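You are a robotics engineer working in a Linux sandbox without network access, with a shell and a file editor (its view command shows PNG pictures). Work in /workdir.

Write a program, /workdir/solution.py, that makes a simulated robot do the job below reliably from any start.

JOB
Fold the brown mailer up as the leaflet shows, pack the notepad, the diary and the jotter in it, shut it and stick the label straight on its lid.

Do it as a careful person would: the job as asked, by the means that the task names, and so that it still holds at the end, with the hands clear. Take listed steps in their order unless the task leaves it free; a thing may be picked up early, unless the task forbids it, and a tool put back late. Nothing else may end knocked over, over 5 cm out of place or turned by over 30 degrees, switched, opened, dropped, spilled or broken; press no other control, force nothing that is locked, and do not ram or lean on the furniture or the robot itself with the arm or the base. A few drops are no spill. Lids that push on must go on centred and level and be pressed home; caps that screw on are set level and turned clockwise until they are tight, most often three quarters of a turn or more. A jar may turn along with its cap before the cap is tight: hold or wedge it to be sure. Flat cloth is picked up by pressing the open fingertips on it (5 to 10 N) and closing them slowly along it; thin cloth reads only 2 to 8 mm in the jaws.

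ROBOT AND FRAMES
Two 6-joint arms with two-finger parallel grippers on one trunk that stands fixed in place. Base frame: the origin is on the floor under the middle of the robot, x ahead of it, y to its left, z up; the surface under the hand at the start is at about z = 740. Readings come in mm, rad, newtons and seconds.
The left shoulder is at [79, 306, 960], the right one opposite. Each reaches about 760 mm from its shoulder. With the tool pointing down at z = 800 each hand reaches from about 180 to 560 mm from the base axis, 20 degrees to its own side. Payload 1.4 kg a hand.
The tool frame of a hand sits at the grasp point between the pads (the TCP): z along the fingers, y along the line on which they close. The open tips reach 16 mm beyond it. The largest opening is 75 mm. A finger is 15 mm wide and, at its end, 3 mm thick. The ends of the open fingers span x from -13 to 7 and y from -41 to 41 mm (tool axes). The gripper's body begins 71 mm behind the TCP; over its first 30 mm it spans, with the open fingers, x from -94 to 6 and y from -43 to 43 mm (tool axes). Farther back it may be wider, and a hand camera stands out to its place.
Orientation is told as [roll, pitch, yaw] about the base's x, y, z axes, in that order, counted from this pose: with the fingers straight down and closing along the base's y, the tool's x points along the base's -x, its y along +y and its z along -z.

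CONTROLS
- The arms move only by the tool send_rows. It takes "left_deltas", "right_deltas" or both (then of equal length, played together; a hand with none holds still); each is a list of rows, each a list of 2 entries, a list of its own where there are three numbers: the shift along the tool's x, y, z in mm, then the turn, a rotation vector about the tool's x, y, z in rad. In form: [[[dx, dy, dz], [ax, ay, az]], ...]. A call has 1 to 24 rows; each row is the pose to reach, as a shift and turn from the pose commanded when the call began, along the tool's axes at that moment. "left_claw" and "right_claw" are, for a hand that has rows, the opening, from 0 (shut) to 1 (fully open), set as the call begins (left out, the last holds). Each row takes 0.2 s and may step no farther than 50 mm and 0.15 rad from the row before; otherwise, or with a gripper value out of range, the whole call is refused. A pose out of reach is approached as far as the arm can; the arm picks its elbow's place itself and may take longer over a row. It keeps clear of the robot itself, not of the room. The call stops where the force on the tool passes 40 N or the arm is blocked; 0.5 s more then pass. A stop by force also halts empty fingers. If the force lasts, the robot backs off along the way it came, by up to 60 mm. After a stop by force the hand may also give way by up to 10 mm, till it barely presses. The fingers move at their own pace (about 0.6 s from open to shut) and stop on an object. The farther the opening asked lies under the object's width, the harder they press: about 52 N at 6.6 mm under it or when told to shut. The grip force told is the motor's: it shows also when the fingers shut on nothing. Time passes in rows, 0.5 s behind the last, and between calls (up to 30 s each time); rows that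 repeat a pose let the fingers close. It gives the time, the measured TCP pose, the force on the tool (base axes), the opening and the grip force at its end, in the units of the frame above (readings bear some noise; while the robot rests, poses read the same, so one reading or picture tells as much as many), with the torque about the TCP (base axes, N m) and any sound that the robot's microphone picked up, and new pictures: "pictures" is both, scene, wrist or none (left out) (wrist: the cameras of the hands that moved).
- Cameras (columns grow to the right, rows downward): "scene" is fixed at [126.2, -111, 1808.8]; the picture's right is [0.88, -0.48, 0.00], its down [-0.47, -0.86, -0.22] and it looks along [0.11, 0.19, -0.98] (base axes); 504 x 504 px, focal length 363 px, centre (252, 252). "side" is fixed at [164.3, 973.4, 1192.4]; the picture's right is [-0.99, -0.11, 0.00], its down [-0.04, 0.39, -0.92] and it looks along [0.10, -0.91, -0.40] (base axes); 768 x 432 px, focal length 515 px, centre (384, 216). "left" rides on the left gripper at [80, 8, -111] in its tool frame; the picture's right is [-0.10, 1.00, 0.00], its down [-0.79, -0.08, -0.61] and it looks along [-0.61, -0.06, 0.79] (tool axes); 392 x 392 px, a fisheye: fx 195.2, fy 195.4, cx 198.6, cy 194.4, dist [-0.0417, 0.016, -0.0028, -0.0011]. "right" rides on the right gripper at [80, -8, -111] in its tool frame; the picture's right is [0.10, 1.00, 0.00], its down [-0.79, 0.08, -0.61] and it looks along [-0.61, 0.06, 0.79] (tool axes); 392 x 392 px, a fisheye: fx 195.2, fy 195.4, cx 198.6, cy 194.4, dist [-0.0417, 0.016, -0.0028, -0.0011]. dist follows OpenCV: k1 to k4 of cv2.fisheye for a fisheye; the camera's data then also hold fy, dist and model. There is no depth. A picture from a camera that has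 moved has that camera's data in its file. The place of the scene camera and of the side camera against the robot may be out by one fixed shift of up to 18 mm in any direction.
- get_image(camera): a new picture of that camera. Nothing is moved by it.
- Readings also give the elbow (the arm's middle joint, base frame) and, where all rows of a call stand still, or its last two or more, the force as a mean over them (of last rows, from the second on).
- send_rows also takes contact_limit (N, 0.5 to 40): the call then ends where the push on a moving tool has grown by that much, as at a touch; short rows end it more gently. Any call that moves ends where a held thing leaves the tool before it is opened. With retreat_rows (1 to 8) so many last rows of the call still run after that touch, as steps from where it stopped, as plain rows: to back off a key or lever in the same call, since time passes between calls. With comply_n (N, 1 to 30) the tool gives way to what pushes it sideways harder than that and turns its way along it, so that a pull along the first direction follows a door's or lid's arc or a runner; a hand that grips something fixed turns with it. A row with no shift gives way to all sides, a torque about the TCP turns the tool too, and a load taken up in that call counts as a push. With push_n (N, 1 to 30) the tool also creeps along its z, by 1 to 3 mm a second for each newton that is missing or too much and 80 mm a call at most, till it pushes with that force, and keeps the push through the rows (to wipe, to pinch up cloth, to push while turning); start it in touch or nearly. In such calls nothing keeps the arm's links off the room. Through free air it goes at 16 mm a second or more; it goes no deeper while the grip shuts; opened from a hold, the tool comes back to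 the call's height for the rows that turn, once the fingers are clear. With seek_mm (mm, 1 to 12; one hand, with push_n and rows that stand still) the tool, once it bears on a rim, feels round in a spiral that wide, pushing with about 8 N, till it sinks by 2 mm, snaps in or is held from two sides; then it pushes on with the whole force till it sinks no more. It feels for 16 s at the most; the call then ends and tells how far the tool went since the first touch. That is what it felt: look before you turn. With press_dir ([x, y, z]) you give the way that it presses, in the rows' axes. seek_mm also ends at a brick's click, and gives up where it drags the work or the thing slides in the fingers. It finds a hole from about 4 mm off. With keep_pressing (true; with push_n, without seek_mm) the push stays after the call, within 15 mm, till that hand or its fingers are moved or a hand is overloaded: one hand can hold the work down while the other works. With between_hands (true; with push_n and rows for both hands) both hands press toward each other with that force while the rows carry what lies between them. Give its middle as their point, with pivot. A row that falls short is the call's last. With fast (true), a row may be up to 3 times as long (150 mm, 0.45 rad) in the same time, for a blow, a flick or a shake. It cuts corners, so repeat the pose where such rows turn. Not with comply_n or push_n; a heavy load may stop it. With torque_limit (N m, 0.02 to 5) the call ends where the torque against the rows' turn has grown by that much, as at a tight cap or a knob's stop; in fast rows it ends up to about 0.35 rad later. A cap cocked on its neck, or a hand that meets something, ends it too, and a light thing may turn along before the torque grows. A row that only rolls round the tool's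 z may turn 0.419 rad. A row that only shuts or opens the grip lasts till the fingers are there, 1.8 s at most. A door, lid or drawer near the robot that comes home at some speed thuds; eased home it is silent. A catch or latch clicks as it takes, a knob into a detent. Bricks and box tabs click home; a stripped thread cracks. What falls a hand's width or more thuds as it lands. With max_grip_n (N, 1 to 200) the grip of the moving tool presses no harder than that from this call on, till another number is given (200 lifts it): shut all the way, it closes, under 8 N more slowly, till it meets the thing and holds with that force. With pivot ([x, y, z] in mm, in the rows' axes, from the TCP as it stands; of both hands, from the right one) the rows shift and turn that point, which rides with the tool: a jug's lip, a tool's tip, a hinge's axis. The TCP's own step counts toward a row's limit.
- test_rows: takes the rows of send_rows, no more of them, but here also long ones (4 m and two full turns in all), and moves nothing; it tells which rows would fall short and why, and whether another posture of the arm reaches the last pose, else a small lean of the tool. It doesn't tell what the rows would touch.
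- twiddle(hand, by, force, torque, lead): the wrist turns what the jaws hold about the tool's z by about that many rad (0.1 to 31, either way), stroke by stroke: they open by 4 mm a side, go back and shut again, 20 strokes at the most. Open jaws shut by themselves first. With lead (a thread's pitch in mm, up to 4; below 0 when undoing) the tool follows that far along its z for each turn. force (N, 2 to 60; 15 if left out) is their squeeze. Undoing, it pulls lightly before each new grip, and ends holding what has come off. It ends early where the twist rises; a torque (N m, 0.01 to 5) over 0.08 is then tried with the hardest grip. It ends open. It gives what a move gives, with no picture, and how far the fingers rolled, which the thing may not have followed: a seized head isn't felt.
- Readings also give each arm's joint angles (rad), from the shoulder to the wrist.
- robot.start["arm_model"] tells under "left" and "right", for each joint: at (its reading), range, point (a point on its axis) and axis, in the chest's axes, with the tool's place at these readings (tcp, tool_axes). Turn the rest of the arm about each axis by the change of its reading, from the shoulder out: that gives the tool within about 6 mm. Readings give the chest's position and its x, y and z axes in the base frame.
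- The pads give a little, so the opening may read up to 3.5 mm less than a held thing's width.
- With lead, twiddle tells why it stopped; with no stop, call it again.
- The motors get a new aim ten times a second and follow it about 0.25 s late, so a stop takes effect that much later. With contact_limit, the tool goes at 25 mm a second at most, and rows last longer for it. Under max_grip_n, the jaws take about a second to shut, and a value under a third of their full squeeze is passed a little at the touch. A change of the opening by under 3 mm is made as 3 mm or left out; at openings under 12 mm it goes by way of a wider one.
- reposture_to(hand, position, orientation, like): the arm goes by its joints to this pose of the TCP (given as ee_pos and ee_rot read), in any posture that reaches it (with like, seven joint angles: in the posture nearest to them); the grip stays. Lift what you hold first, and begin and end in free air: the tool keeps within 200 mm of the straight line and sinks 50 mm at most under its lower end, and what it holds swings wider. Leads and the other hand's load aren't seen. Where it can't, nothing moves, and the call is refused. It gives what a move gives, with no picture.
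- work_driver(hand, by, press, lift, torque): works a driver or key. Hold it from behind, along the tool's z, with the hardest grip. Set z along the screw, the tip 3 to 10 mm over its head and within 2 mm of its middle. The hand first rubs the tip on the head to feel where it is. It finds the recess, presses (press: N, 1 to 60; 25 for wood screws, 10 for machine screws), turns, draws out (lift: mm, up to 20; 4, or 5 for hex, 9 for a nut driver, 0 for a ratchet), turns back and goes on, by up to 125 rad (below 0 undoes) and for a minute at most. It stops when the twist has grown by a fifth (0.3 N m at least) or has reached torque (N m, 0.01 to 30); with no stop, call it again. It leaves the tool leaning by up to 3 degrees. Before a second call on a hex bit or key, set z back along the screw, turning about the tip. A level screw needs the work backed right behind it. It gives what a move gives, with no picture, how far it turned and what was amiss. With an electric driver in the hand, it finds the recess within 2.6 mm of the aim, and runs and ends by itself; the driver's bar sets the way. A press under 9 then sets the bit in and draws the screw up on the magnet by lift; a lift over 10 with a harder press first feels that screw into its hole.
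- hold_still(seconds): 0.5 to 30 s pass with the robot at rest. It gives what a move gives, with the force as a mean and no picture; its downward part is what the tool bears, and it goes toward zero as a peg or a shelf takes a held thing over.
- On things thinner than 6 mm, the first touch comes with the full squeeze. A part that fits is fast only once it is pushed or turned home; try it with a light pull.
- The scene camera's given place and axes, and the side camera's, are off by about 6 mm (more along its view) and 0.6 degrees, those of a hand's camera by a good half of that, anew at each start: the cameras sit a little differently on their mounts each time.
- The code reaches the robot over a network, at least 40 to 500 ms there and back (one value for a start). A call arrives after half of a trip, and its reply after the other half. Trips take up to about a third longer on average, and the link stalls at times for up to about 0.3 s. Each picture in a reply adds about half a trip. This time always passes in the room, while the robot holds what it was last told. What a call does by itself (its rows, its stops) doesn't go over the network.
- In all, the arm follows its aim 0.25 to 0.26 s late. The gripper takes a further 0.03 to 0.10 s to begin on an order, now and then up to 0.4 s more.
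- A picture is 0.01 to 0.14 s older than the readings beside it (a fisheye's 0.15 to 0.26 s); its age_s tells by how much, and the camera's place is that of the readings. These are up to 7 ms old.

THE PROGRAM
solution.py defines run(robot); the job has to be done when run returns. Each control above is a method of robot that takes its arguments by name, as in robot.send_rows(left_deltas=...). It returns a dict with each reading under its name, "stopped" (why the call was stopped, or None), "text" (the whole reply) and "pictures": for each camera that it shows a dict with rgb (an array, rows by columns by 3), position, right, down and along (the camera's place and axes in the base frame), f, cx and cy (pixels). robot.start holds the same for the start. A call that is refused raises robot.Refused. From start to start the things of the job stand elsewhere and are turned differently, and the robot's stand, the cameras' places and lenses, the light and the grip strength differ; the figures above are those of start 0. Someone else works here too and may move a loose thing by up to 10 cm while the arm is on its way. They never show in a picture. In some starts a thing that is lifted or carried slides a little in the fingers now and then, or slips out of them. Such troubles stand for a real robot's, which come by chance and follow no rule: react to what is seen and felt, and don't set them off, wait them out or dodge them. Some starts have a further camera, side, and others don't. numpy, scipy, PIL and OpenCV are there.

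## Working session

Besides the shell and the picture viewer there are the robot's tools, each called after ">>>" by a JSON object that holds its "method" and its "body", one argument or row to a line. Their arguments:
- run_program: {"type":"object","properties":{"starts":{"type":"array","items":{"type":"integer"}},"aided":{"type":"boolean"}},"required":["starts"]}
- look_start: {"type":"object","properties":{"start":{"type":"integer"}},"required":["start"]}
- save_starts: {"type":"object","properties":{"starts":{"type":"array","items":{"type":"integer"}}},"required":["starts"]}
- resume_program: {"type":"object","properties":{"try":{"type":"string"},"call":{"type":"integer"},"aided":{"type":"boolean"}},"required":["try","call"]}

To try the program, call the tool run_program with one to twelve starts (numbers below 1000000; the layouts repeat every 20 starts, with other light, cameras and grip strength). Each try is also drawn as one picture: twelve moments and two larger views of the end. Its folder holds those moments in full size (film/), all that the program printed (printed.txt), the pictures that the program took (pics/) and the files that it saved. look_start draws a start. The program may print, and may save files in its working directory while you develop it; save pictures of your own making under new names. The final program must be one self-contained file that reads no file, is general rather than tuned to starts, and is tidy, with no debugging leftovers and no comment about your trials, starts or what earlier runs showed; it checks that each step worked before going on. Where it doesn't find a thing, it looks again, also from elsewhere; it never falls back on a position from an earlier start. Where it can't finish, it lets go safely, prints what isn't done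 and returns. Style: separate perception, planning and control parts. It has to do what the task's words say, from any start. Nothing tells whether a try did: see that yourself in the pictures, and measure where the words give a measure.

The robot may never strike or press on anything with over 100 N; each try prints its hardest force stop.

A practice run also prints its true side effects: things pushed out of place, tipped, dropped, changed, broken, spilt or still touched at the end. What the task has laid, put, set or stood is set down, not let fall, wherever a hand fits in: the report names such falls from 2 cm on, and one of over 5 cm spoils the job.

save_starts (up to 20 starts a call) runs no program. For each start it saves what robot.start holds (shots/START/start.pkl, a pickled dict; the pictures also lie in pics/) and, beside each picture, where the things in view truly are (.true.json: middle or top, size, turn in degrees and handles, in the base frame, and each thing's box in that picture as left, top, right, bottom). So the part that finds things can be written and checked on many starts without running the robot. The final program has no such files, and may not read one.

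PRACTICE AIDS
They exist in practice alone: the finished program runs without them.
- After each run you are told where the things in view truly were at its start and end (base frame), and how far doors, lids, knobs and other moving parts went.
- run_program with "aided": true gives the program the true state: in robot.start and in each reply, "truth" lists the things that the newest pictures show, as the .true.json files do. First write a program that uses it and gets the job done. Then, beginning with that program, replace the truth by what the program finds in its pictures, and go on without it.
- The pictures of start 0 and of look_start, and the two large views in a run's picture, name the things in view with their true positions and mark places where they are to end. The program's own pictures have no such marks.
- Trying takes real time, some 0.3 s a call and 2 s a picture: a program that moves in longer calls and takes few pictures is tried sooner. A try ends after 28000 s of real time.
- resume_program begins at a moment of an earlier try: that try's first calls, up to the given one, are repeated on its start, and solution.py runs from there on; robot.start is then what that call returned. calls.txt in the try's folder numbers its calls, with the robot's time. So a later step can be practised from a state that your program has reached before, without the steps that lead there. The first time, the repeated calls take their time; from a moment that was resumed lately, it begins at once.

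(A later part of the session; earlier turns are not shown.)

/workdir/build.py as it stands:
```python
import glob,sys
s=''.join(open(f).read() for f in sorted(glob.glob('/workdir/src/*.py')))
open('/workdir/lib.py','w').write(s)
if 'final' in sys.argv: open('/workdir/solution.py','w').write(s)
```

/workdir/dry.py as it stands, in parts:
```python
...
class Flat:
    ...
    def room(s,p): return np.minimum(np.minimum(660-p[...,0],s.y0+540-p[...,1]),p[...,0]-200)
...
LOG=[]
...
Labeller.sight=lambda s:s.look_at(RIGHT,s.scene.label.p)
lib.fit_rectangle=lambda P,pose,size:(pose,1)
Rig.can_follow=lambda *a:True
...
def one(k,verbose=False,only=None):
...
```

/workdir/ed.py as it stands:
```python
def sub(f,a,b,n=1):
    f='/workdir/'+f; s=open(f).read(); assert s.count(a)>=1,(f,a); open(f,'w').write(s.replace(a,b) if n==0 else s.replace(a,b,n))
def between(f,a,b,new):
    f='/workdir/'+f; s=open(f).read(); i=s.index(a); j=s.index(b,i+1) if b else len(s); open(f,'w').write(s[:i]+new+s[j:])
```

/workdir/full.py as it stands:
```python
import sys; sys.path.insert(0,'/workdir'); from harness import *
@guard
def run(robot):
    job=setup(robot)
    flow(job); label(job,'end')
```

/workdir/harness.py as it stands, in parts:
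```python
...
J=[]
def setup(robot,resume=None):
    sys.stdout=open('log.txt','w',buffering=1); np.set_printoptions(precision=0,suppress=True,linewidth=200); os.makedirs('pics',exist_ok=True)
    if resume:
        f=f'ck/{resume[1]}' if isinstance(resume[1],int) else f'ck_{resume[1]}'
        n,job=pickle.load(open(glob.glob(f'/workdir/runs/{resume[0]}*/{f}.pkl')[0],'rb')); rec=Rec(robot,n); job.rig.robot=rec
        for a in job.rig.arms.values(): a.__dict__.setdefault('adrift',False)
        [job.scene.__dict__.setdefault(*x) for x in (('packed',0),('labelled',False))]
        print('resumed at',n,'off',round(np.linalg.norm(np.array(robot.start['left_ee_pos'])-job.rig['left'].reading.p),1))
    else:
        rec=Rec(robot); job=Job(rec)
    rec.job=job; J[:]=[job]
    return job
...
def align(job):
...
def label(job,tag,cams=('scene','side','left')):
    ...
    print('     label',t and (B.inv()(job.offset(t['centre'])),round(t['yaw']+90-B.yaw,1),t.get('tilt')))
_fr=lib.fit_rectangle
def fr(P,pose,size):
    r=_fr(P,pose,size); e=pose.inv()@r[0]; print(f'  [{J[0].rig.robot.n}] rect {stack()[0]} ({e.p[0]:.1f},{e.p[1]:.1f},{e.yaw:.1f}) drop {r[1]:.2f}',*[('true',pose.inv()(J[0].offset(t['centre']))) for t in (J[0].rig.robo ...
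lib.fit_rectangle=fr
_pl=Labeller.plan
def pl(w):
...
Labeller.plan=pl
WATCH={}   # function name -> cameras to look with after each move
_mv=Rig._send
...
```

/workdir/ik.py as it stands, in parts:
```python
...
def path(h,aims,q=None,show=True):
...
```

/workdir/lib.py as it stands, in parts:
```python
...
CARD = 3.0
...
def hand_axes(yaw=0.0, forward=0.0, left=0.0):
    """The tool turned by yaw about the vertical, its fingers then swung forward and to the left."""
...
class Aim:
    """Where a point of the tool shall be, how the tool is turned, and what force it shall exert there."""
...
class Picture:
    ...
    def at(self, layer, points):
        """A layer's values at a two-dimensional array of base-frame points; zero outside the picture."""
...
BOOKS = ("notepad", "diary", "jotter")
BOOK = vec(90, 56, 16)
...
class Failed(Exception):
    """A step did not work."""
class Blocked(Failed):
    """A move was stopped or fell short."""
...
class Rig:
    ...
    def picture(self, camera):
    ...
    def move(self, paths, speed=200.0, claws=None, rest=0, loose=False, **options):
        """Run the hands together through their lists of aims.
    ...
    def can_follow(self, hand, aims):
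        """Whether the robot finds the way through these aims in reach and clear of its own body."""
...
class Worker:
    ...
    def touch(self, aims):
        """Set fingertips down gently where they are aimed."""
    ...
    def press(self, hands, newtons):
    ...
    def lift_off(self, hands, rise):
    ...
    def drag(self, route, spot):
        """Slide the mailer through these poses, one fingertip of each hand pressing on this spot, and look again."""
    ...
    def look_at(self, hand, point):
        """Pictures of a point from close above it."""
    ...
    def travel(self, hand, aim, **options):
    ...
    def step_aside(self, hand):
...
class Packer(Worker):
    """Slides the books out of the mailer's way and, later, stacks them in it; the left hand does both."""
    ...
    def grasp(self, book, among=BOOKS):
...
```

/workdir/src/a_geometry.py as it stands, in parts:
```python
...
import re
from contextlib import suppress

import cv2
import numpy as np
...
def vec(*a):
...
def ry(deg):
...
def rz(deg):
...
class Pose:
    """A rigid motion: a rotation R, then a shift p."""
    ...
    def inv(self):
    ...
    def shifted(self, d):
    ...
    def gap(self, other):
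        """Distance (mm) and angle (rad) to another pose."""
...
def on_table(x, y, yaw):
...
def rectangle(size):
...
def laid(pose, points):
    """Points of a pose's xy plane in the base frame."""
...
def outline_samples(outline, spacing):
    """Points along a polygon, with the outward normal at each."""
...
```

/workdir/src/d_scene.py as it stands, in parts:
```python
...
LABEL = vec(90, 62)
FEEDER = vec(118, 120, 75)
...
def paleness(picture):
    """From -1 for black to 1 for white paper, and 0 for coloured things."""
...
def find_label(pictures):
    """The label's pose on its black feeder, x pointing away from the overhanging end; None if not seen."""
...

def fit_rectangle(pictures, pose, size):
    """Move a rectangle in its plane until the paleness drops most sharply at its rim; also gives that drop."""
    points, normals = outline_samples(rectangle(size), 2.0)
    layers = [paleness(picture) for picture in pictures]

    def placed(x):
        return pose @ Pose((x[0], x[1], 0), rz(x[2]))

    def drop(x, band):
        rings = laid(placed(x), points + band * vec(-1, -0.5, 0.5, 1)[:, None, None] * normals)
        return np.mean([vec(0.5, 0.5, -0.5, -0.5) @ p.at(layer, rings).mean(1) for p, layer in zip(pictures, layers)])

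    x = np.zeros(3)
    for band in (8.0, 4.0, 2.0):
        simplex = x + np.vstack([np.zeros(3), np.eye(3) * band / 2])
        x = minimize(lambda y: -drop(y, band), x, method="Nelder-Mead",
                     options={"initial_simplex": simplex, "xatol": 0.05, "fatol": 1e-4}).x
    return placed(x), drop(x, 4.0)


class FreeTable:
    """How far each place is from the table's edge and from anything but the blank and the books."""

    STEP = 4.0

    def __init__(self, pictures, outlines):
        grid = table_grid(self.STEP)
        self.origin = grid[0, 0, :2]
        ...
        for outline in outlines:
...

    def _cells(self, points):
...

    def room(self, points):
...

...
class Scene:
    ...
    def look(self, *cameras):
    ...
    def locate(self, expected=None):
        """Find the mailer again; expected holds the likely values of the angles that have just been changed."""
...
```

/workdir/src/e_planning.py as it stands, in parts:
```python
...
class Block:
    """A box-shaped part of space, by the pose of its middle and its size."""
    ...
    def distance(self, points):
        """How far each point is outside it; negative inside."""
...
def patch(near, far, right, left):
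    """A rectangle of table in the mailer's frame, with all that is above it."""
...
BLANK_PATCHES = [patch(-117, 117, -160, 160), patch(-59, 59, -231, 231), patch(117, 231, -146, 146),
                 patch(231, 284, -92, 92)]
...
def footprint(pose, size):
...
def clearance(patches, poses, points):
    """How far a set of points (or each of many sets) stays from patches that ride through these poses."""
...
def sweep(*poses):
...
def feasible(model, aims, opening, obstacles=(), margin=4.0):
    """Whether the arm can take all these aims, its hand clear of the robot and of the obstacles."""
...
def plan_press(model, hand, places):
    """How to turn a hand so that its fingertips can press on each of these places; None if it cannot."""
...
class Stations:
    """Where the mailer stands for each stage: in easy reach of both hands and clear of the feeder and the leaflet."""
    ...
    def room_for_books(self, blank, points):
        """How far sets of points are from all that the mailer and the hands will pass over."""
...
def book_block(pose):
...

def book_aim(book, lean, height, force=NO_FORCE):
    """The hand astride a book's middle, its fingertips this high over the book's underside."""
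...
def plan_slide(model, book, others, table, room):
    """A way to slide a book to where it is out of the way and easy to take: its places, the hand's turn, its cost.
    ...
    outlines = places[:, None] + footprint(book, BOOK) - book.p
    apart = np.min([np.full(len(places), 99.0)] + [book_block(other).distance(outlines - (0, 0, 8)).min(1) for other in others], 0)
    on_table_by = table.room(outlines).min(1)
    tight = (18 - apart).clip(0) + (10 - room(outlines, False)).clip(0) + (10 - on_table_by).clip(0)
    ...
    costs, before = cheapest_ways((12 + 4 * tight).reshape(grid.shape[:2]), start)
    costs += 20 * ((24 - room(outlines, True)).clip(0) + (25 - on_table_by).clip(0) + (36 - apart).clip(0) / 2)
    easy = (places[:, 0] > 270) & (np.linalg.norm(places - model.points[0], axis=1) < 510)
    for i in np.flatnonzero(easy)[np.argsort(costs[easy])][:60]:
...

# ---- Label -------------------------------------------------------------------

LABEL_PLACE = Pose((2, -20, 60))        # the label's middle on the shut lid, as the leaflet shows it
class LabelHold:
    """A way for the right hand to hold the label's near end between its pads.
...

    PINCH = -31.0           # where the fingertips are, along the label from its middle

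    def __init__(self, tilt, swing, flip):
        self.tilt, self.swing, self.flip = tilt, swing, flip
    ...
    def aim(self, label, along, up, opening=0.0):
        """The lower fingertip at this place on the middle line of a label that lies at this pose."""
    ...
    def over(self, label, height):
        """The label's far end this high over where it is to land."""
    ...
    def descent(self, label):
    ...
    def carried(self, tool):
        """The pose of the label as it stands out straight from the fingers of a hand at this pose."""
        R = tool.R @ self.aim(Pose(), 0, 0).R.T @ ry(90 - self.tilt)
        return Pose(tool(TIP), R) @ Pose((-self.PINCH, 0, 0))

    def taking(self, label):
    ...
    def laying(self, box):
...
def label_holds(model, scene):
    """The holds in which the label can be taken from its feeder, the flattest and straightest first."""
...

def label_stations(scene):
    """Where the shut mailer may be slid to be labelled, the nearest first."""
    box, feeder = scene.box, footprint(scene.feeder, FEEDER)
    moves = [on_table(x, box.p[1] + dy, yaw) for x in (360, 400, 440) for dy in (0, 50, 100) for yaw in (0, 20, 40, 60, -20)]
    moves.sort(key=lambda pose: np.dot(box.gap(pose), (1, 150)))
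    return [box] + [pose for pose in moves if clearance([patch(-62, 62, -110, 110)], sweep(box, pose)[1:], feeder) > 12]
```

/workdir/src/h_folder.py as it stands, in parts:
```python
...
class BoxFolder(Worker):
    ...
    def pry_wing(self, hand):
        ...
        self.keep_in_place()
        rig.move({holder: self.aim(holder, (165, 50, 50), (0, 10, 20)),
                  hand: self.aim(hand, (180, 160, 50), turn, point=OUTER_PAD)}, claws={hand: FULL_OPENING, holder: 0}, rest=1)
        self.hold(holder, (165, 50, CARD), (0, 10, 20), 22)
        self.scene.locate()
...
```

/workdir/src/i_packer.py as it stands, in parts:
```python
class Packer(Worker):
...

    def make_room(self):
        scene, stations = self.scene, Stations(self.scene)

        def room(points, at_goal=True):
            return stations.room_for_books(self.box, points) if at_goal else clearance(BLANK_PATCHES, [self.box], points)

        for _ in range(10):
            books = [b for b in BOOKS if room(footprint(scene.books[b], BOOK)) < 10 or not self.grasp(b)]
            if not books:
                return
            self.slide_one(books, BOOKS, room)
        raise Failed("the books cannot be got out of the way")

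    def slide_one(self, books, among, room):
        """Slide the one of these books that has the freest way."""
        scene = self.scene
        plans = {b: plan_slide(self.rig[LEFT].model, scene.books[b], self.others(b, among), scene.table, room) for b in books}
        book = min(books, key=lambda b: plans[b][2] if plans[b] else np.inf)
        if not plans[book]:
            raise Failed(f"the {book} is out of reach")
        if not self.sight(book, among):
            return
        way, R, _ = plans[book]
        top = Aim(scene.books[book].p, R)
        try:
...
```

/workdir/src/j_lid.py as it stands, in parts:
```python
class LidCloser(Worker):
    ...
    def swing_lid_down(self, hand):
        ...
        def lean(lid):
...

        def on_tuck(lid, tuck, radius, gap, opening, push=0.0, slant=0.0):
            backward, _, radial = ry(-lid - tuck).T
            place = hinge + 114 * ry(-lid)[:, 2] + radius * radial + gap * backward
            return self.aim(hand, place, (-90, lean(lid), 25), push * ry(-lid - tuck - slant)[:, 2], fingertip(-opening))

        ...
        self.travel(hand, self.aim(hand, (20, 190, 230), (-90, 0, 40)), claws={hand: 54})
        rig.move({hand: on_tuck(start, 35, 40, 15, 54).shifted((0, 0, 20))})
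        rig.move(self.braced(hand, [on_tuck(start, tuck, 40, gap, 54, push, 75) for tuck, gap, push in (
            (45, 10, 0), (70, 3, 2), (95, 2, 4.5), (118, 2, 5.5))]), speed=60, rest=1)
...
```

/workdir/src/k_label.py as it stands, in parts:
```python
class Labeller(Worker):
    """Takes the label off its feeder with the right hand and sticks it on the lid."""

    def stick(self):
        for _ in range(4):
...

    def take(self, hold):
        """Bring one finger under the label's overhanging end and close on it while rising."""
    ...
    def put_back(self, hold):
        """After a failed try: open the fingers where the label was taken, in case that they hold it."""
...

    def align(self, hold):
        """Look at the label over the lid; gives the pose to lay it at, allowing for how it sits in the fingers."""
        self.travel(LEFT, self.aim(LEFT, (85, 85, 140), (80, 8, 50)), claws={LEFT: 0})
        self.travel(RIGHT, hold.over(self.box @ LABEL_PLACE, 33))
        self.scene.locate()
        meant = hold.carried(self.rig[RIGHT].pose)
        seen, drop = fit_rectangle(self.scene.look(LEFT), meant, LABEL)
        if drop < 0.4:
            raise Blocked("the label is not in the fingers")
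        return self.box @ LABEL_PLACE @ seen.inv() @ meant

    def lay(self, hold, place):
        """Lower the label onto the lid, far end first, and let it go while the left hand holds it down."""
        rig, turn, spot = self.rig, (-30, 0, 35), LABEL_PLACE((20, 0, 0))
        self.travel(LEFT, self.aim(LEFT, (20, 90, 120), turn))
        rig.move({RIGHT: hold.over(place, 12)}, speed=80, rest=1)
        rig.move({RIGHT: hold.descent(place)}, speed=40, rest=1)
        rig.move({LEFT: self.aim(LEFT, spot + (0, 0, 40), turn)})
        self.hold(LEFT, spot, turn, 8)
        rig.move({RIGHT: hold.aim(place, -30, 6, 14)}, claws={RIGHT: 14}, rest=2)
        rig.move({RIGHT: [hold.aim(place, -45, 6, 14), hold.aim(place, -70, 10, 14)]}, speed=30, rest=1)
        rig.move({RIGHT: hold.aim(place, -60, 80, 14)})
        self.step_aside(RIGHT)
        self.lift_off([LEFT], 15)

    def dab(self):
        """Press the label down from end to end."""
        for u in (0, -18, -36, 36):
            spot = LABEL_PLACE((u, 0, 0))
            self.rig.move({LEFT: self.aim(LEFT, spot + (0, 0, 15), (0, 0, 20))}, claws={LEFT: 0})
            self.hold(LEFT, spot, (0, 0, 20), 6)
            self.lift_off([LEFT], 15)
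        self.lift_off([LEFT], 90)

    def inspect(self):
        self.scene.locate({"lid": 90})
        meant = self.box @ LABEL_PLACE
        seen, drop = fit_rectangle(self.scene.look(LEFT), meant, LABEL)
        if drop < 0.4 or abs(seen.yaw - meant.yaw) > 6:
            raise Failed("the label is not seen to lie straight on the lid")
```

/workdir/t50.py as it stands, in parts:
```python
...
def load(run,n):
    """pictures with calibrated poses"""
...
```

```bash
cd /workdir && cat > /tmp/e.py <<'E'
import sys; sys.path.insert(0,'/workdir')
from ed import *
between('src/d_scene.py',"def fit_rectangle(","class FreeTable",'''def fit_label(picture, pose):
    """Move the label in its plane until the paleness drops most sharply at its rim; also gives that drop."""
    points, normals = outline_samples(rectangle(LABEL), 2.0)
    unprinted = cv2.morphologyEx(paleness(picture).astype(np.float32), cv2.MORPH_CLOSE, np.ones((7, 7), np.uint8))

    def placed(x):
        return pose @ Pose((x[0], x[1], 0), rz(x[2]))

    def drop(x, band):
        rings = laid(placed(x), points + band * vec(-1, -0.5, 0.5, 1)[:, None, None] * normals)
        return vec(0.5, 0.5, -0.5, -0.5) @ picture.at(unprinted, rings).mean(1)

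    x = max((vec(*y) for y in product(range(-16, 17, 8), repeat=3)), key=lambda y: drop(y, 8.0))
    for band in (8.0, 4.0, 2.0):
        simplex = x + np.vstack([np.zeros(3), np.eye(3) * band / 2])
        x = minimize(lambda y: -drop(y, band), x, method="Nelder-Mead",
                     options={"initial_simplex": simplex, "xatol": 0.05, "fatol": 1e-4}).x
    return placed(x), drop(x, 4.0)


''')
sub('src/a_geometry.py',"from contextlib import suppress\n","from contextlib import suppress\nfrom itertools import product\n")
sub('src/e_planning.py',"    PINCH = -31.0           # where the fingertips are, along the label from its middle\n","    PINCH = -31.0           # where the fingertips are, along the label from its middle\n    DROOP = 6.5             # how much the label sags from the pads' plane\n")
sub('src/e_planning.py','''as it stands out straight from the fingers''','''as it stands out from the fingers''')
sub('src/e_planning.py',"@ ry(90 - self.tilt)\n","@ ry(90 - self.tilt + self.DROOP)\n")
between('src/e_planning.py',"def label_stations(",None,'''def label_stations(scene):
    """Where the shut mailer may be slid to be labelled, the nearest first."""
    box, feeder = scene.box, footprint(scene.feeder, FEEDER)
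    moves = [on_table(x, box.p[1] + dy, yaw) for x in (360, 395, 430) for dy in (0, 50, 100, -50, -100)
             for yaw in (0, 15, 30, 45, -20)]
    moves.sort(key=lambda pose: np.dot(box.gap(pose), (1, 300)))
    return [pose for pose in moves if clearance([patch(-62, 62, -110, 110)], sweep(box, pose)[1:], feeder) > 20]
''')
between('src/k_label.py','    def stick(self):','    def take(self',
'''    VIEWS = (((60, 30, 140), (80, 0, 20)), ((100, 0, 150), (0, -10, 25)), ((75, 55, 140), (80, 5, 35)),
             ((100, 40, 150), (20, 0, 40)), ((85, 85, 140), (80, 8, 50)))
    HOLDING_TURNS = ((-30, 0, 35), (10, -10, 35), (45, -10, 35), (80, 0, 35), (45, -25, 25), (-30, 15, 45))

    def stick(self):
        if not self.scene.labelled:
            hold = self.prepare()
            try:
                self.take(hold)
                place = self.align(hold)
            except Blocked:
                self.put_back(hold)
                raise
            self.scene.labelled = True
            self.lay(hold, place)
        self.dab()
        self.inspect()

    def prepare(self):
        """Gives a hold in which the label can be both taken and laid, sliding the mailer where that needs it."""
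        rig, scene = self.rig, self.scene
        for _ in range(4):
            self.step_aside(LEFT)
            self.sight()
            holds = [hold for hold in label_holds(rig[RIGHT].model, scene) if rig.can_follow(RIGHT, hold.taking(scene.label))]
            for hold in holds:
                if self.can_lay(hold, self.box):
                    return hold
            for station, hold in product(label_stations(scene), holds):
                if all(self.can_lay(hold, station @ Pose((du, 0, 0), rz(turn))) for du, turn in ((-6, -4), (6, 4))):
                    self.drag([station], (0, 85, LABEL_PLACE.p[2]))
                    break
        raise Failed("the label is out of reach")

    def can_lay(self, hold, box):
        aims = hold.laying(box)
        return feasible(self.rig[RIGHT].model, aims, 14, [Block(self.scene.feeder, FEEDER)]) and self.rig.can_follow(RIGHT, aims)

    def left_way(self, ways):
        """The first of these lists of aims that the left hand can follow beside the right one."""
        for aims in ways:
            if feasible(self.rig[LEFT].model, aims, 0) and self.rig.can_follow(LEFT, aims):
                return aims
        raise Blocked("the left hand has no room beside the right")

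    def sight(self):
        """Find the label again, from close above it."""
        scene = self.scene
        for _ in range(4):
            pictures = self.look_at(RIGHT, scene.label.p)
            found, drop = fit_label(pictures[0], find_label(pictures) or scene.label)
            moved = np.linalg.norm(found.p - scene.label.p) > 20
            scene.label = found
            if drop > 0.6 and not moved:
                return
        raise Failed("the label is not found")

''')
between('src/k_label.py','    def align(self, hold):','    def dab(self',
'''    def align(self, hold):
        """Look at the label over the lid; gives the pose to lay it at, allowing for how it sits in the fingers."""
        self.travel(RIGHT, hold.over(self.box @ LABEL_PLACE, 33))
        self.travel(LEFT, self.aim(LEFT, (70, 150, 160), (45, 0, 35)), claws={LEFT: 0})
        self.travel(LEFT, *self.left_way([self.aim(LEFT, *view)] for view in self.VIEWS))
        self.scene.locate()
        meant = hold.carried(self.rig[RIGHT].pose)
        seen, drop = fit_label(*self.scene.look(LEFT), meant)
        if drop < 0.5:
            raise Blocked("the label is not in the fingers")
        return self.box @ LABEL_PLACE @ seen.inv() @ meant

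    def lay(self, hold, place):
        """Lower the label onto the lid, far end first, and let it go while the left hand holds it down."""
        rig, spot = self.rig, LABEL_PLACE((20, 0, 0))
        with suppress(Blocked):
            rig.move({RIGHT: hold.over(place, 12)}, speed=80, rest=1)
            rig.move({RIGHT: hold.descent(place)}, speed=40, rest=1)
        with suppress(Blocked):
            above, down = self.left_way([self.aim(LEFT, spot + (0, 0, z), turn) for z in (45, 0)] for turn in self.HOLDING_TURNS)
            self.travel(LEFT, above)
            self.touch({LEFT: down})
            self.press([LEFT], 8)
        rig.move({RIGHT: hold.aim(place, -30, 6, 14)}, claws={RIGHT: 14}, rest=2)
        rig.move({RIGHT: [hold.aim(place, -45, 6, 14), hold.aim(place, -70, 10, 14)]}, speed=30, rest=1)
        rig.move({RIGHT: hold.aim(place, -60, 80, 14)})
        self.lift_off([LEFT], 15)

''')
between('src/k_label.py','    def dab(self',None,'''    def dab(self):
        """Press the label down from end to end."""
        self.step_aside(RIGHT)
        spots = [self.box(LABEL_PLACE((u, 0, 0))) for u in (0, -18, -36, 36)]
        R = plan_press(self.rig[LEFT].model, LEFT, spots)
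        if R is None:
            raise Failed("the label is out of reach")
        for spot in spots:
            self.travel(LEFT, Aim(spot + (0, 0, 18), R), claws={LEFT: 0})
            self.touch({LEFT: Aim(spot, R)})
            self.press([LEFT], 6)
            self.lift_off([LEFT], 15)
        self.lift_off([LEFT], 90)

    def inspect(self):
        self.scene.locate({"lid": 90})
        meant = self.box @ LABEL_PLACE
        seen, drop = fit_label(*self.scene.look(LEFT), meant)
        if drop < 0.4 or abs(seen.yaw - meant.yaw) > 6:
            raise Failed("the label is not seen to lie straight on the lid")
''')
sub('harness.py',"_fr=lib.fit_rectangle\ndef fr(P,pose,size):\n    r=_fr(P,pose,size)","_fr=lib.fit_label\ndef fr(P,pose):\n    r=_fr(P,pose)")
sub('harness.py',"lib.fit_rectangle=fr","lib.fit_label=fr")
between('harness.py',"_pl=Labeller.plan","WATCH={}","""_pl=Labeller.prepare
def pl(w):
    h=_pl(w); s=w.box; print('   hold',h.tilt,h.swing,h.flip,'station',s.p[:2],round(s.yaw),'label',w.scene.label.p[:2],round(w.scene.label.yaw)) if J else 0; return h
Labeller.prepare=pl
_lw=Labeller.left_way
def lw(w,ways):
    ways=list(ways); r=_lw(w,ways); print('   left way',[x is r for x in ways].index(True)) if J else 0; return r
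Labeller.left_way=lw
""")
sub('dry.py',"lib.fit_rectangle=lambda P,pose,size:(pose,1)","lib.fit_label=lambda P,pose:(pose,1)")
E
python3 /tmp/e.py && python3 build.py && cat > t61.py <<'E'
from t50 import *
np.set_printoptions(precision=1,suppress=True)
for run,n,hold in (('129_start22',451,(42,0,1)),('129_start26',446,(50,0,1)),('129_start29',448,(35,-30,1))):
    job,P=load(run,(n,)); J=pickle.load(open(f'runs/{run}/ck/{n}.pkl','rb'))[1]; h=LabelHold(*hold); meant=h.carried(J.rig[RIGHT].pose)
    t=[t for t in P[0].truth if t['name']=='label'][0]; s,d=_fr(P[0],meant) if 0 else __import__('harness')._fr(P[0],meant); e=meant.inv()@s
    print(run,'true',meant.inv()(J.offset(t['centre'])),'fit',e.p,round(e.yaw,1),round(d,2))
E
python3 t61.py; ./dryall
```

```text
129_start22 true [-6.4  4.  -0.2] fit [-5.6  3.7  0. ] -1.0 0.79
129_start26 true [-3.7  3.3  0.3] fit [-4.4  3.3  0. ] -1.3 0.91
129_start29 true [-7.7  1.8 -1.2] fit [5.8 0.2 0. ] -2.8 0.57
0: A(335,50) B(390,105) R(400,0) P(360,0) slid n(237,468)>(272,504) d(304,347)>(356,408) j(506,322)>(500,408) end(430,0)/0 | fold_wingR:feeder=7 leave_lidR:feeder=7 
1: A(335,0) B(390,0) R(400,0) P(360,0) slid n(590,138)>(524,420) d(588,274)>(536,312) j(435,228)>(416,312) end(360,0)/0 |  
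2: A(335,0) B(390,0) R(400,0) P(360,0) slid d(430,302)>(320,324) j(638,253)>(536,348) end(360,0)/0 |  
3: A(335,125) B(390,95) R(400,15) P(360,55) slid j(511,375)>(512,432) end(430,55)/0 | pry_wingR:elb=28 pry_wingR:dev=-3 swing_lid_upL:elb=63 swing_lid_upR:elb=28 swing_lid_downR:elb=36 dabL:elb=65 
4: A(335,0) B(390,80) R(400,0) P(360,0) slid d(557,352)>(500,408) j(635,451)>(476,540) end(360,0)/0 |  
5: A(315,20) B(390,50) R(400,0) P(360,0) slid n(252,469)>(272,480) end(360,0)/0 |  
6: A(335,100) B(390,150) R(400,35) P(360,35) slid n(228,411)>(284,444) j(546,340)>(464,564) end(360,35)/0 | slide_oneL:plate=3 slideL:plate=3 dragR:feeder=3 pry_wingR:elb=28 swing_lid_upR:elb=65 overfold_front_wallL:dev=-6 take_lidL:dev=-3 fold_wingR:feeder=7 leave_lidR:feeder=7 swing_lid_downR:elb=55 
7: A(335,0) B(390,60) R(400,0) P(360,0) slid n(542,285)>(536,360) d(421,236)>(452,468) end(430,0)/0 | fold_wingR:feeder=7 
8: A(335,0) B(390,0) R(400,0) P(360,0) slid n(329,241)>(332,312) j(629,169)>(512,444) end(360,0)/0 |  
9: A(335,0) B(390,5) R(400,0) P(360,0) slid n(482,272)>(392,312) j(633,285)>(536,312) end(360,0)/0 |  
10: A(330,0) B(390,10) R(400,0) P(360,0) slid n(499,280)>(500,312) d(220,232)>(296,420) j(486,165)>(356,312) end(360,0)/0 | raise_sideR:feeder=7 fetchL:camx=4 
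11: A(335,0) B(390,0) R(400,0) P(360,0) slid n(530,156)>(536,288) d(258,266)>(284,300) end(360,0)/15 |  
12: A(305,0) B(390,0) R(400,0) P(360,0) slid n(219,289)>(284,300) d(435,223)>(440,312) j(569,172)>(524,420) end(360,0)/0 |  
13: A(335,5) B(390,70) R(400,0) P(360,0) slid d(345,317)>(272,348) j(448,310)>(464,372) end(430,0)/0 | fold_wingR:feeder=7 leave_lidR:feeder=8 
14: A(335,75) B(390,135) R(400,10) P(360,10) slid n(290,380)>(284,432) d(402,365)>(404,444) j(539,346)>(512,444) end(360,10)/0 | pry_wingR:elb=65 overfold_front_wallL:dev=-4 fold_wingR:feeder=7 leave_lidR:feeder=7 
15: A(335,0) B(390,50) R(400,0) P(360,0) FAIL ['make_room'] the books cannot be got out of the way slid n(342,322)>(344,348) j(472,270)>(536,324) end(360,0)/0 | fold_wingR:feeder=7 
16: A(335,0) B(390,0) R(400,0) P(360,0) FAIL ['make_room'] the books cannot be got out of the way slid n(423,223)>(332,300) j(595,145)>(440,264) end(360,0)/15 |  
17: A(335,80) B(390,140) R(400,20) P(360,15) slid n(314,399)>(308,444) j(627,350)>(464,564) end(360,15)/0 | pry_wingR:elb=60 overfold_front_wallL:dev=-5 fold_wingR:feeder=7 leave_lidR:feeder=7 
18: A(335,0) B(390,0) R(400,0) P(360,0) slid d(506,238)>(488,516) end(360,0)/0 |  
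19: A(335,30) B(390,90) R(400,0) P(360,0) slid j(518,335)>(524,396) end(430,0)/0 | fold_wingR:feeder=7 
```

```bash
cd /workdir && cat > t62.py <<'E'
from dry import *
import dry
_s=Packer.slide_one
def so(w,books,among,room):
    b0=dict(w.scene.books); _s(w,books,among,room)
    for b in BOOKS:
        if w.scene.books[b] is not b0[b]: print('  need',books,b,b0[b].p[:2],round(b0[b].yaw),'>',w.scene.books[b].p[:2],'room',round(room(footprint(w.scene.books[b],BOOK))),'grasp',bool(w.grasp(b)),[w.scene.books[o].p[:2] for o in BOOKS if o!=b])
Packer.slide_one=so
for k in (15,16): one(k,only=['make_room'])
Packer.slide_one=_s
rig,sc=one(3)
last=None
for nm,h,(aim,q,sl,cmd),w,books,box in LOG:
    if q[2]<.62:
        s=(nm[0],h)
        print(nm[0],h,box.inv()(aim.place),round(q[2],2),end=' | ')
E
python3 t62.py
```

```text
  need ['notepad', 'jotter'] notepad [342. 322.] -13 > [344. 348.] room 31 grasp True [array([472., 390.]), array([472., 270.])]
  need ['jotter'] jotter [472. 270.] -127 > [536. 324.] room -3 grasp True [array([344., 348.]), array([472., 390.])]
  need ['jotter'] jotter [536. 324.] -127 > [536. 324.] room -3 grasp True [array([344., 348.]), array([472., 390.])]
  need ['jotter'] jotter [536. 324.] -127 > [536. 324.] room -3 grasp True [array([344., 348.]), array([472., 390.])]
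  need ['jotter'] jotter [536. 324.] -127 > [536. 324.] room -3 grasp True [array([344., 348.]), array([472., 390.])]
  need ['jotter'] jotter [536. 324.] -127 > [536. 324.] room -3 grasp True [array([344., 348.]), array([472., 390.])]
  need ['jotter'] jotter [536. 324.] -127 > [536. 324.] room -3 grasp True [array([344., 348.]), array([472., 390.])]
  need ['jotter'] jotter [536. 324.] -127 > [536. 324.] room -3 grasp True [array([344., 348.]), array([472., 390.])]
  need ['jotter'] jotter [536. 324.] -127 > [536. 324.] room -3 grasp True [array([344., 348.]), array([472., 390.])]
  need ['jotter'] jotter [536. 324.] -127 > [536. 324.] room -3 grasp True [array([344., 348.]), array([472., 390.])]
15: A(335,0) B(390,50) R(400,0) P(360,0) FAIL ['make_room'] the books cannot be got out of the way slid n(342,322)>(344,348) j(472,270)>(536,324) end(322,-11)/8 |  [92 calls 0 looks 12s]
  need ['notepad', 'jotter'] notepad [423. 223.] 177 > [332. 300.] room 35 grasp True [array([475., 337.]), array([595., 145.])]
  need ['jotter'] jotter [595. 145.] 168 > [440. 264.] room 1 grasp True [array([332., 300.]), array([475., 337.])]
  need ['jotter'] jotter [440. 264.] 168 > [440. 264.] room 1 grasp True [array([332., 300.]), array([475., 337.])]
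  need ['jotter'] jotter [440. 264.] 168 > [440. 264.] room 1 grasp True [array([332., 300.]), array([475., 337.])]
  need ['jotter'] jotter [440. 264.] 168 > [440. 264.] room 1 grasp True [array([332., 300.]), array([475., 337.])]
  need ['jotter'] jotter [440. 264.] 168 > [440. 264.] room 1 grasp True [array([332., 300.]), array([475., 337.])]
  need ['jotter'] jotter [440. 264.] 168 > [440. 264.] room 1 grasp True [array([332., 300.]), array([475., 337.])]
  need ['jotter'] jotter [440. 264.] 168 > [440. 264.] room 1 grasp True [array([332., 300.]), array([475., 337.])]
  need ['jotter'] jotter [440. 264.] 168 > [440. 264.] room 1 grasp True [array([332., 300.]), array([475., 337.])]
  need ['jotter'] jotter [440. 264.] 168 > [440. 264.] room 1 grasp True [array([332., 300.]), array([475., 337.])]
16: A(335,0) B(390,0) R(400,0) P(360,0) FAIL ['make_room'] the books cannot be got out of the way slid n(423,223)>(332,300) j(595,145)>(440,264) end(362,-131)/10 |  [93 calls 0 looks 17s]
3: A(335,125) B(390,95) R(400,15) P(360,55) slid j(511,375)>(512,432) end(430,55)/0 | pry_wingR:elb=28 pry_wingR:dev=-3 swing_lid_upL:elb=63 swing_lid_upR:elb=28 swing_lid_downR:elb=36 dabL:elb=65 [275 calls 35 looks 11s]
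pry_wing right [165. -50.  50.] 0.28 | pry_wing right [165. -50.  50.] 0.28 | pry_wing right [165. -50.  31.] 0.28 | pry_wing right [165. -50.  12.] 0.28 | pry_wing right [165. -50.   9.] 0.28 | pry_wing right [165. -50.   6.] 0.28 | pry_wing right [165. -50.   3.] 0.28 | pry_wing right [165. -50.   0.] 0.28 | pry_wing right [165. -50.   0.] 0.28 | pry_wing right [165. -50.  -0.] 0.28 | pry_wing right [165. -50.  -0.] 0.28 | pry_wing right [165. -50.  -0.] 0.28 | pry_wing right [165. -50.  -0.] 0.28 | pry_wing right [165. -50.  -0.] 0.28 | pry_wing right [165. -50.  -0.] 0.28 | pry_wing right [165. -50.  -0.] 0.28 | pry_wing right [165. -50.  -0.] 0.28 | pry_wing right [165. -50.  -0.] 0.28 | pry_wing right [165. -50.  -0.] 0.28 | pry_wing right [165. -50.  -0.] 0.28 | pry_wing right [165. -50.  -0.] 0.28 | pry_wing right [165. -50.  -0.] 0.28 | pry_wing right [165. -50.  -0.] 0.28 | pry_wing right [165. -50.  -0.] 0.28 | pry_wing right [165. -50.  -0.] 0.28 | pry_wing right [165. -50.  -0.] 0.28 | pry_wing right [165. -50.  -0.] 0.28 | pry_wing right [165. -50.  -0.] 0.28 | pry_wing right [165. -50.  -0.] 0.28 | pry_wing right [165. -50.  -0.] 0.28 | pry_wing right [165. -50.  -0.] 0.28 | pry_wing right [165. -50.  -0.] 0.28 | pry_wing right [165. -50.  -0.] 0.28 | pry_wing right [165. -50.  -0.] 0.28 | pry_wing right [165. -50.  -0.] 0.28 | pry_wing right [165. -50.  -0.] 0.28 | pry_wing right [165. -50.  -0.] 0.28 | pry_wing right [165. -50.  -0.] 0.28 | pry_wing right [165. -50.  -0.] 0.28 | pry_wing right [165. -50.  -0.] 0.28 | pry_wing right [165. -50.  -0.] 0.28 | pry_wing right [165. -50.  -0.] 0.28 | pry_wing right [165. -50.  -0.] 0.28 | pry_wing right [165. -50.  -0.] 0.28 | pry_wing right [165. -50.  -0.] 0.28 | pry_wing right [165. -50.  -0.] 0.28 | pry_wing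 right [165. -50.  -0.] 0.28 | pry_wing right [165. -50.  -0.] 0.28 | pry_wing right [165. -50.  -0.] 0.28 | pry_wing right [165. -50.  -0.] 0.28 | pry_wing right [165. -50.  -0.] 0.28 | pry_wing right [165. -50.  -0.] 0.28 | pry_wing right [165. -50.  -0.] 0.28 | pry_wing right [165. -50.  -0.] 0.28 | pry_wing right [165. -50.  -0.] 0.28 | pry_wing right [165. -50.  -0.] 0.28 | pry_wing right [165. -50.  -0.] 0.28 | pry_wing right [165. -50.  -0.] 0.28 | pry_wing right [165. -50.  -0.] 0.28 | pry_wing right [165. -50.  -0.] 0.28 | pry_wing right [165. -50.  -0.] 0.28 | pry_wing right [165. -50.  -0.] 0.28 | pry_wing right [165. -50.  -0.] 0.28 | pry_wing right [165. -50.  -0.] 0.28 | pry_wing right [165. -50.  -0.] 0.28 | pry_wing right [165. -50.  30.] 0.28 | pry_wing right [165. -50.  60.] 0.28 | swing_lid_up right [150. -47.  59.] 0.28 | swing_lid_up right [136. -43.  59.] 0.61 | swing_lid_down right [ 46. -10. 235.] 0.36 | swing_lid_down right [ 42. -10. 226.] 0.47 | 
```

```bash
cd /workdir && cat > /tmp/e.py <<'E'
import sys; sys.path.insert(0,'/workdir')
from ed import *
sub('src/e_planning.py',"""    costs += 20 * ((24 - room(outlines, True)).clip(0) + (25 - on_table_by).clip(0) + (36 - apart).clip(0) / 2)
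""","""    lacking = (24 - room(outlines, True)).clip(0)
    costs += 8 * lacking ** 2 + 20 * (25 - on_table_by).clip(0) + 10 * (36 - apart).clip(0)
""")
between('src/i_packer.py',"    def make_room(","        top = Aim(",'''    def make_room(self):
        scene, stations = self.scene, Stations(self.scene)

        def room(points, at_goal=True):
            return stations.room_for_books(self.box, points) if at_goal else clearance(BLANK_PATCHES, [self.box], points)

        for least in [10] * 7 + [0] * 3:
            books = [b for b in BOOKS if room(footprint(scene.books[b], BOOK)) < least or not self.grasp(b)]
            if not books:
                return
            self.slide_one(books, BOOKS, room)
        raise Failed("the books cannot be got out of the way")

    def slide_one(self, books, among, room):
        """Slide the one of these books that has the freest way."""
        scene = self.scene
        book, way, R = choose_slide(self.rig[LEFT].model, {b: scene.books[b] for b in among}, books, scene.table, room)
        if not book:
            raise Failed(f"the {books[0]} is out of reach")
        if not self.sight(book, among):
            return
''')
sub('src/e_planning.py',"# ---- Label ---",'''def choose_slide(model, books, wanted, table, room):
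    """Which book to slide next, its way and the hand's turn: a wanted one, or first another that bars its way."""
    def plan(name, free):
        return plan_slide(model, books[name], [pose for other, pose in books.items() if other != name], table, free)

    def off_way(points, at_goal):
        return np.minimum(room(points, True), clearance_of(lane, points)) if at_goal else room(points, False)

    plans = {name: found for name in wanted if (found := plan(name, room))}
    if not plans:
        return None, None, None
    name = min(plans, key=lambda n: plans[n][2])
    lane = [book_block(Pose(place, books[name].R)) for place in plans[name][0][::-2]]
    for other in books:
        if other != name and clearance_of(lane, footprint(books[other], BOOK)) < 4 and (found := plan(other, off_way)):
            if np.linalg.norm(found[0][-1] - books[other].p) > 20:
                return other, *found[:2]
    return name, *plans[name][:2]


# ---- Label ---''')
sub('src/e_planning.py',"def book_aim(",'''def clearance_of(blocks, outlines):
    """How far the outline of a book's top (or each of many) is from these books."""
    return np.min([block.distance(outlines - (0, 0, BOOK[2] / 2)).min(-1) for block in blocks], axis=0, initial=999)


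def book_aim(''')
sub('src/e_planning.py',"    apart = np.min([np.full(len(places), 99.0)] + [book_block(other).distance(outlines - (0, 0, 8)).min(1) for other in others], 0)\n","    apart = clearance_of(map(book_block, others), outlines)\n")
sub('src/h_folder.py',"""        rig.move({holder: self.aim(holder, (165, 50, 50), (0, 10, 20)),
""","""        held = (0, 10, 20) + vec(0, 1, 1) * np.interp(self.box.p[1], (40, 130), (0, 12))
        rig.move({holder: self.aim(holder, (165, 50, 50), held),
""")
sub('src/h_folder.py',"self.hold(holder, (165, 50, CARD), (0, 10, 20), 22)","self.hold(holder, (165, 50, CARD), held, 22)")
sub('src/j_lid.py',"        rig.move({hand: on_tuck(start, 35, 40, 15, 54).shifted((0, 0, 20))})\n","        above = on_tuck(start, 35, 40, 15, 54).shifted((0, 0, 20))\n        rig.move({hand: Aim(above.place, self.box.R @ hand_axes(90, 0, 35), point=above.point)})\n")
E
python3 /tmp/e.py && python3 build.py && python3 dry.py 15 3 6 & cd /workdir; sleep 2; python3 dry.py 16 1 8 17; wait
```

```text
15: A(335,0) B(390,50) R(400,0) P(360,0) slid n(342,322)>(344,348) d(472,390)>(392,444) j(472,270)>(476,348) end(360,0)/0 | fold_wingR:feeder=7 [285 calls 34 looks 16s]
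16: A(335,0) B(390,0) R(400,0) P(360,0) slid n(423,223)>(344,288) d(475,337)>(428,360) j(595,145)>(536,300) end(360,0)/15 |  [293 calls 35 looks 25s]
3: A(335,125) B(390,95) R(400,15) P(360,55) slid j(511,375)>(512,432) end(430,55)/0 | swing_lid_upL:elb=63 dabL:elb=65 [275 calls 35 looks 13s]
1: A(335,0) B(390,0) R(400,0) P(360,0) slid n(590,138)>(524,420) d(588,274)>(536,312) j(435,228)>(416,312) end(360,0)/0 |  [285 calls 34 looks 19s]
6: A(335,100) B(390,150) R(400,35) P(360,35) slid n(228,411)>(284,444) j(546,340)>(464,564) end(360,35)/0 | slide_oneL:plate=3 slideL:plate=3 dragR:feeder=3 overfold_front_wallL:dev=-6 take_lidL:dev=-3 fold_wingR:feeder=7 leave_lidR:feeder=7 [276 calls 34 looks 18s]
8: A(335,0) B(390,0) R(400,0) P(360,0) slid n(329,241)>(308,300) j(629,169)>(512,444) end(360,0)/0 |  [276 calls 34 looks 15s]
17: A(335,80) B(390,140) R(400,20) P(360,15) slid n(314,399)>(308,444) j(627,350)>(464,564) end(360,15)/0 | overfold_front_wallL:dev=-5 fold_wingR:feeder=7 leave_lidR:feeder=7 [276 calls 34 looks 17s]
```

```bash
cd /workdir && cat > /tmp/e.py <<'E'
import sys; sys.path.insert(0,'/workdir')
from ed import *
sub('src/j_lid.py',"""        above = on_tuck(start, 35, 40, 15, 54).shifted((0, 0, 20))
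        rig.move({hand: Aim(above.place, self.box.R @ hand_axes(90, 0, 35), point=above.point)})
""","""        rig.move({hand: on_tuck(start, 35, 40, 15, 54, inward=35).shifted((0, 0, 20))})
""")
sub('src/j_lid.py',"push=0.0, slant=0.0):","push=0.0, slant=0.0, inward=25):")
sub('src/j_lid.py',"(-90, lean(lid), 25), push * ry","(-90, lean(lid), inward), push * ry")
E
python3 /tmp/e.py && python3 build.py && python3 dry.py 3 && cp full.py solution.py
cat > ov <<'E'
#!/bin/bash
for d in /workdir/runs/$1_*; do echo "## $(basename $d)"; grep -E 'BLOCKED|EXC|label|rect|hold |stopped|== done|Trying|left way|False|moved [0-9]{2}' $d/log.txt | sed -E 's/ +$//; s/  +/ /g; s/np.float64//; s/array//g' | cut -c1-170 | head -${2:-22}; done
E
chmod +x ov
```

```text
3: A(335,125) B(390,95) R(400,15) P(360,55) slid j(511,375)>(512,432) end(430,55)/0 | swing_lid_upL:elb=63 dabL:elb=65 [275 calls 35 looks 12s]
```

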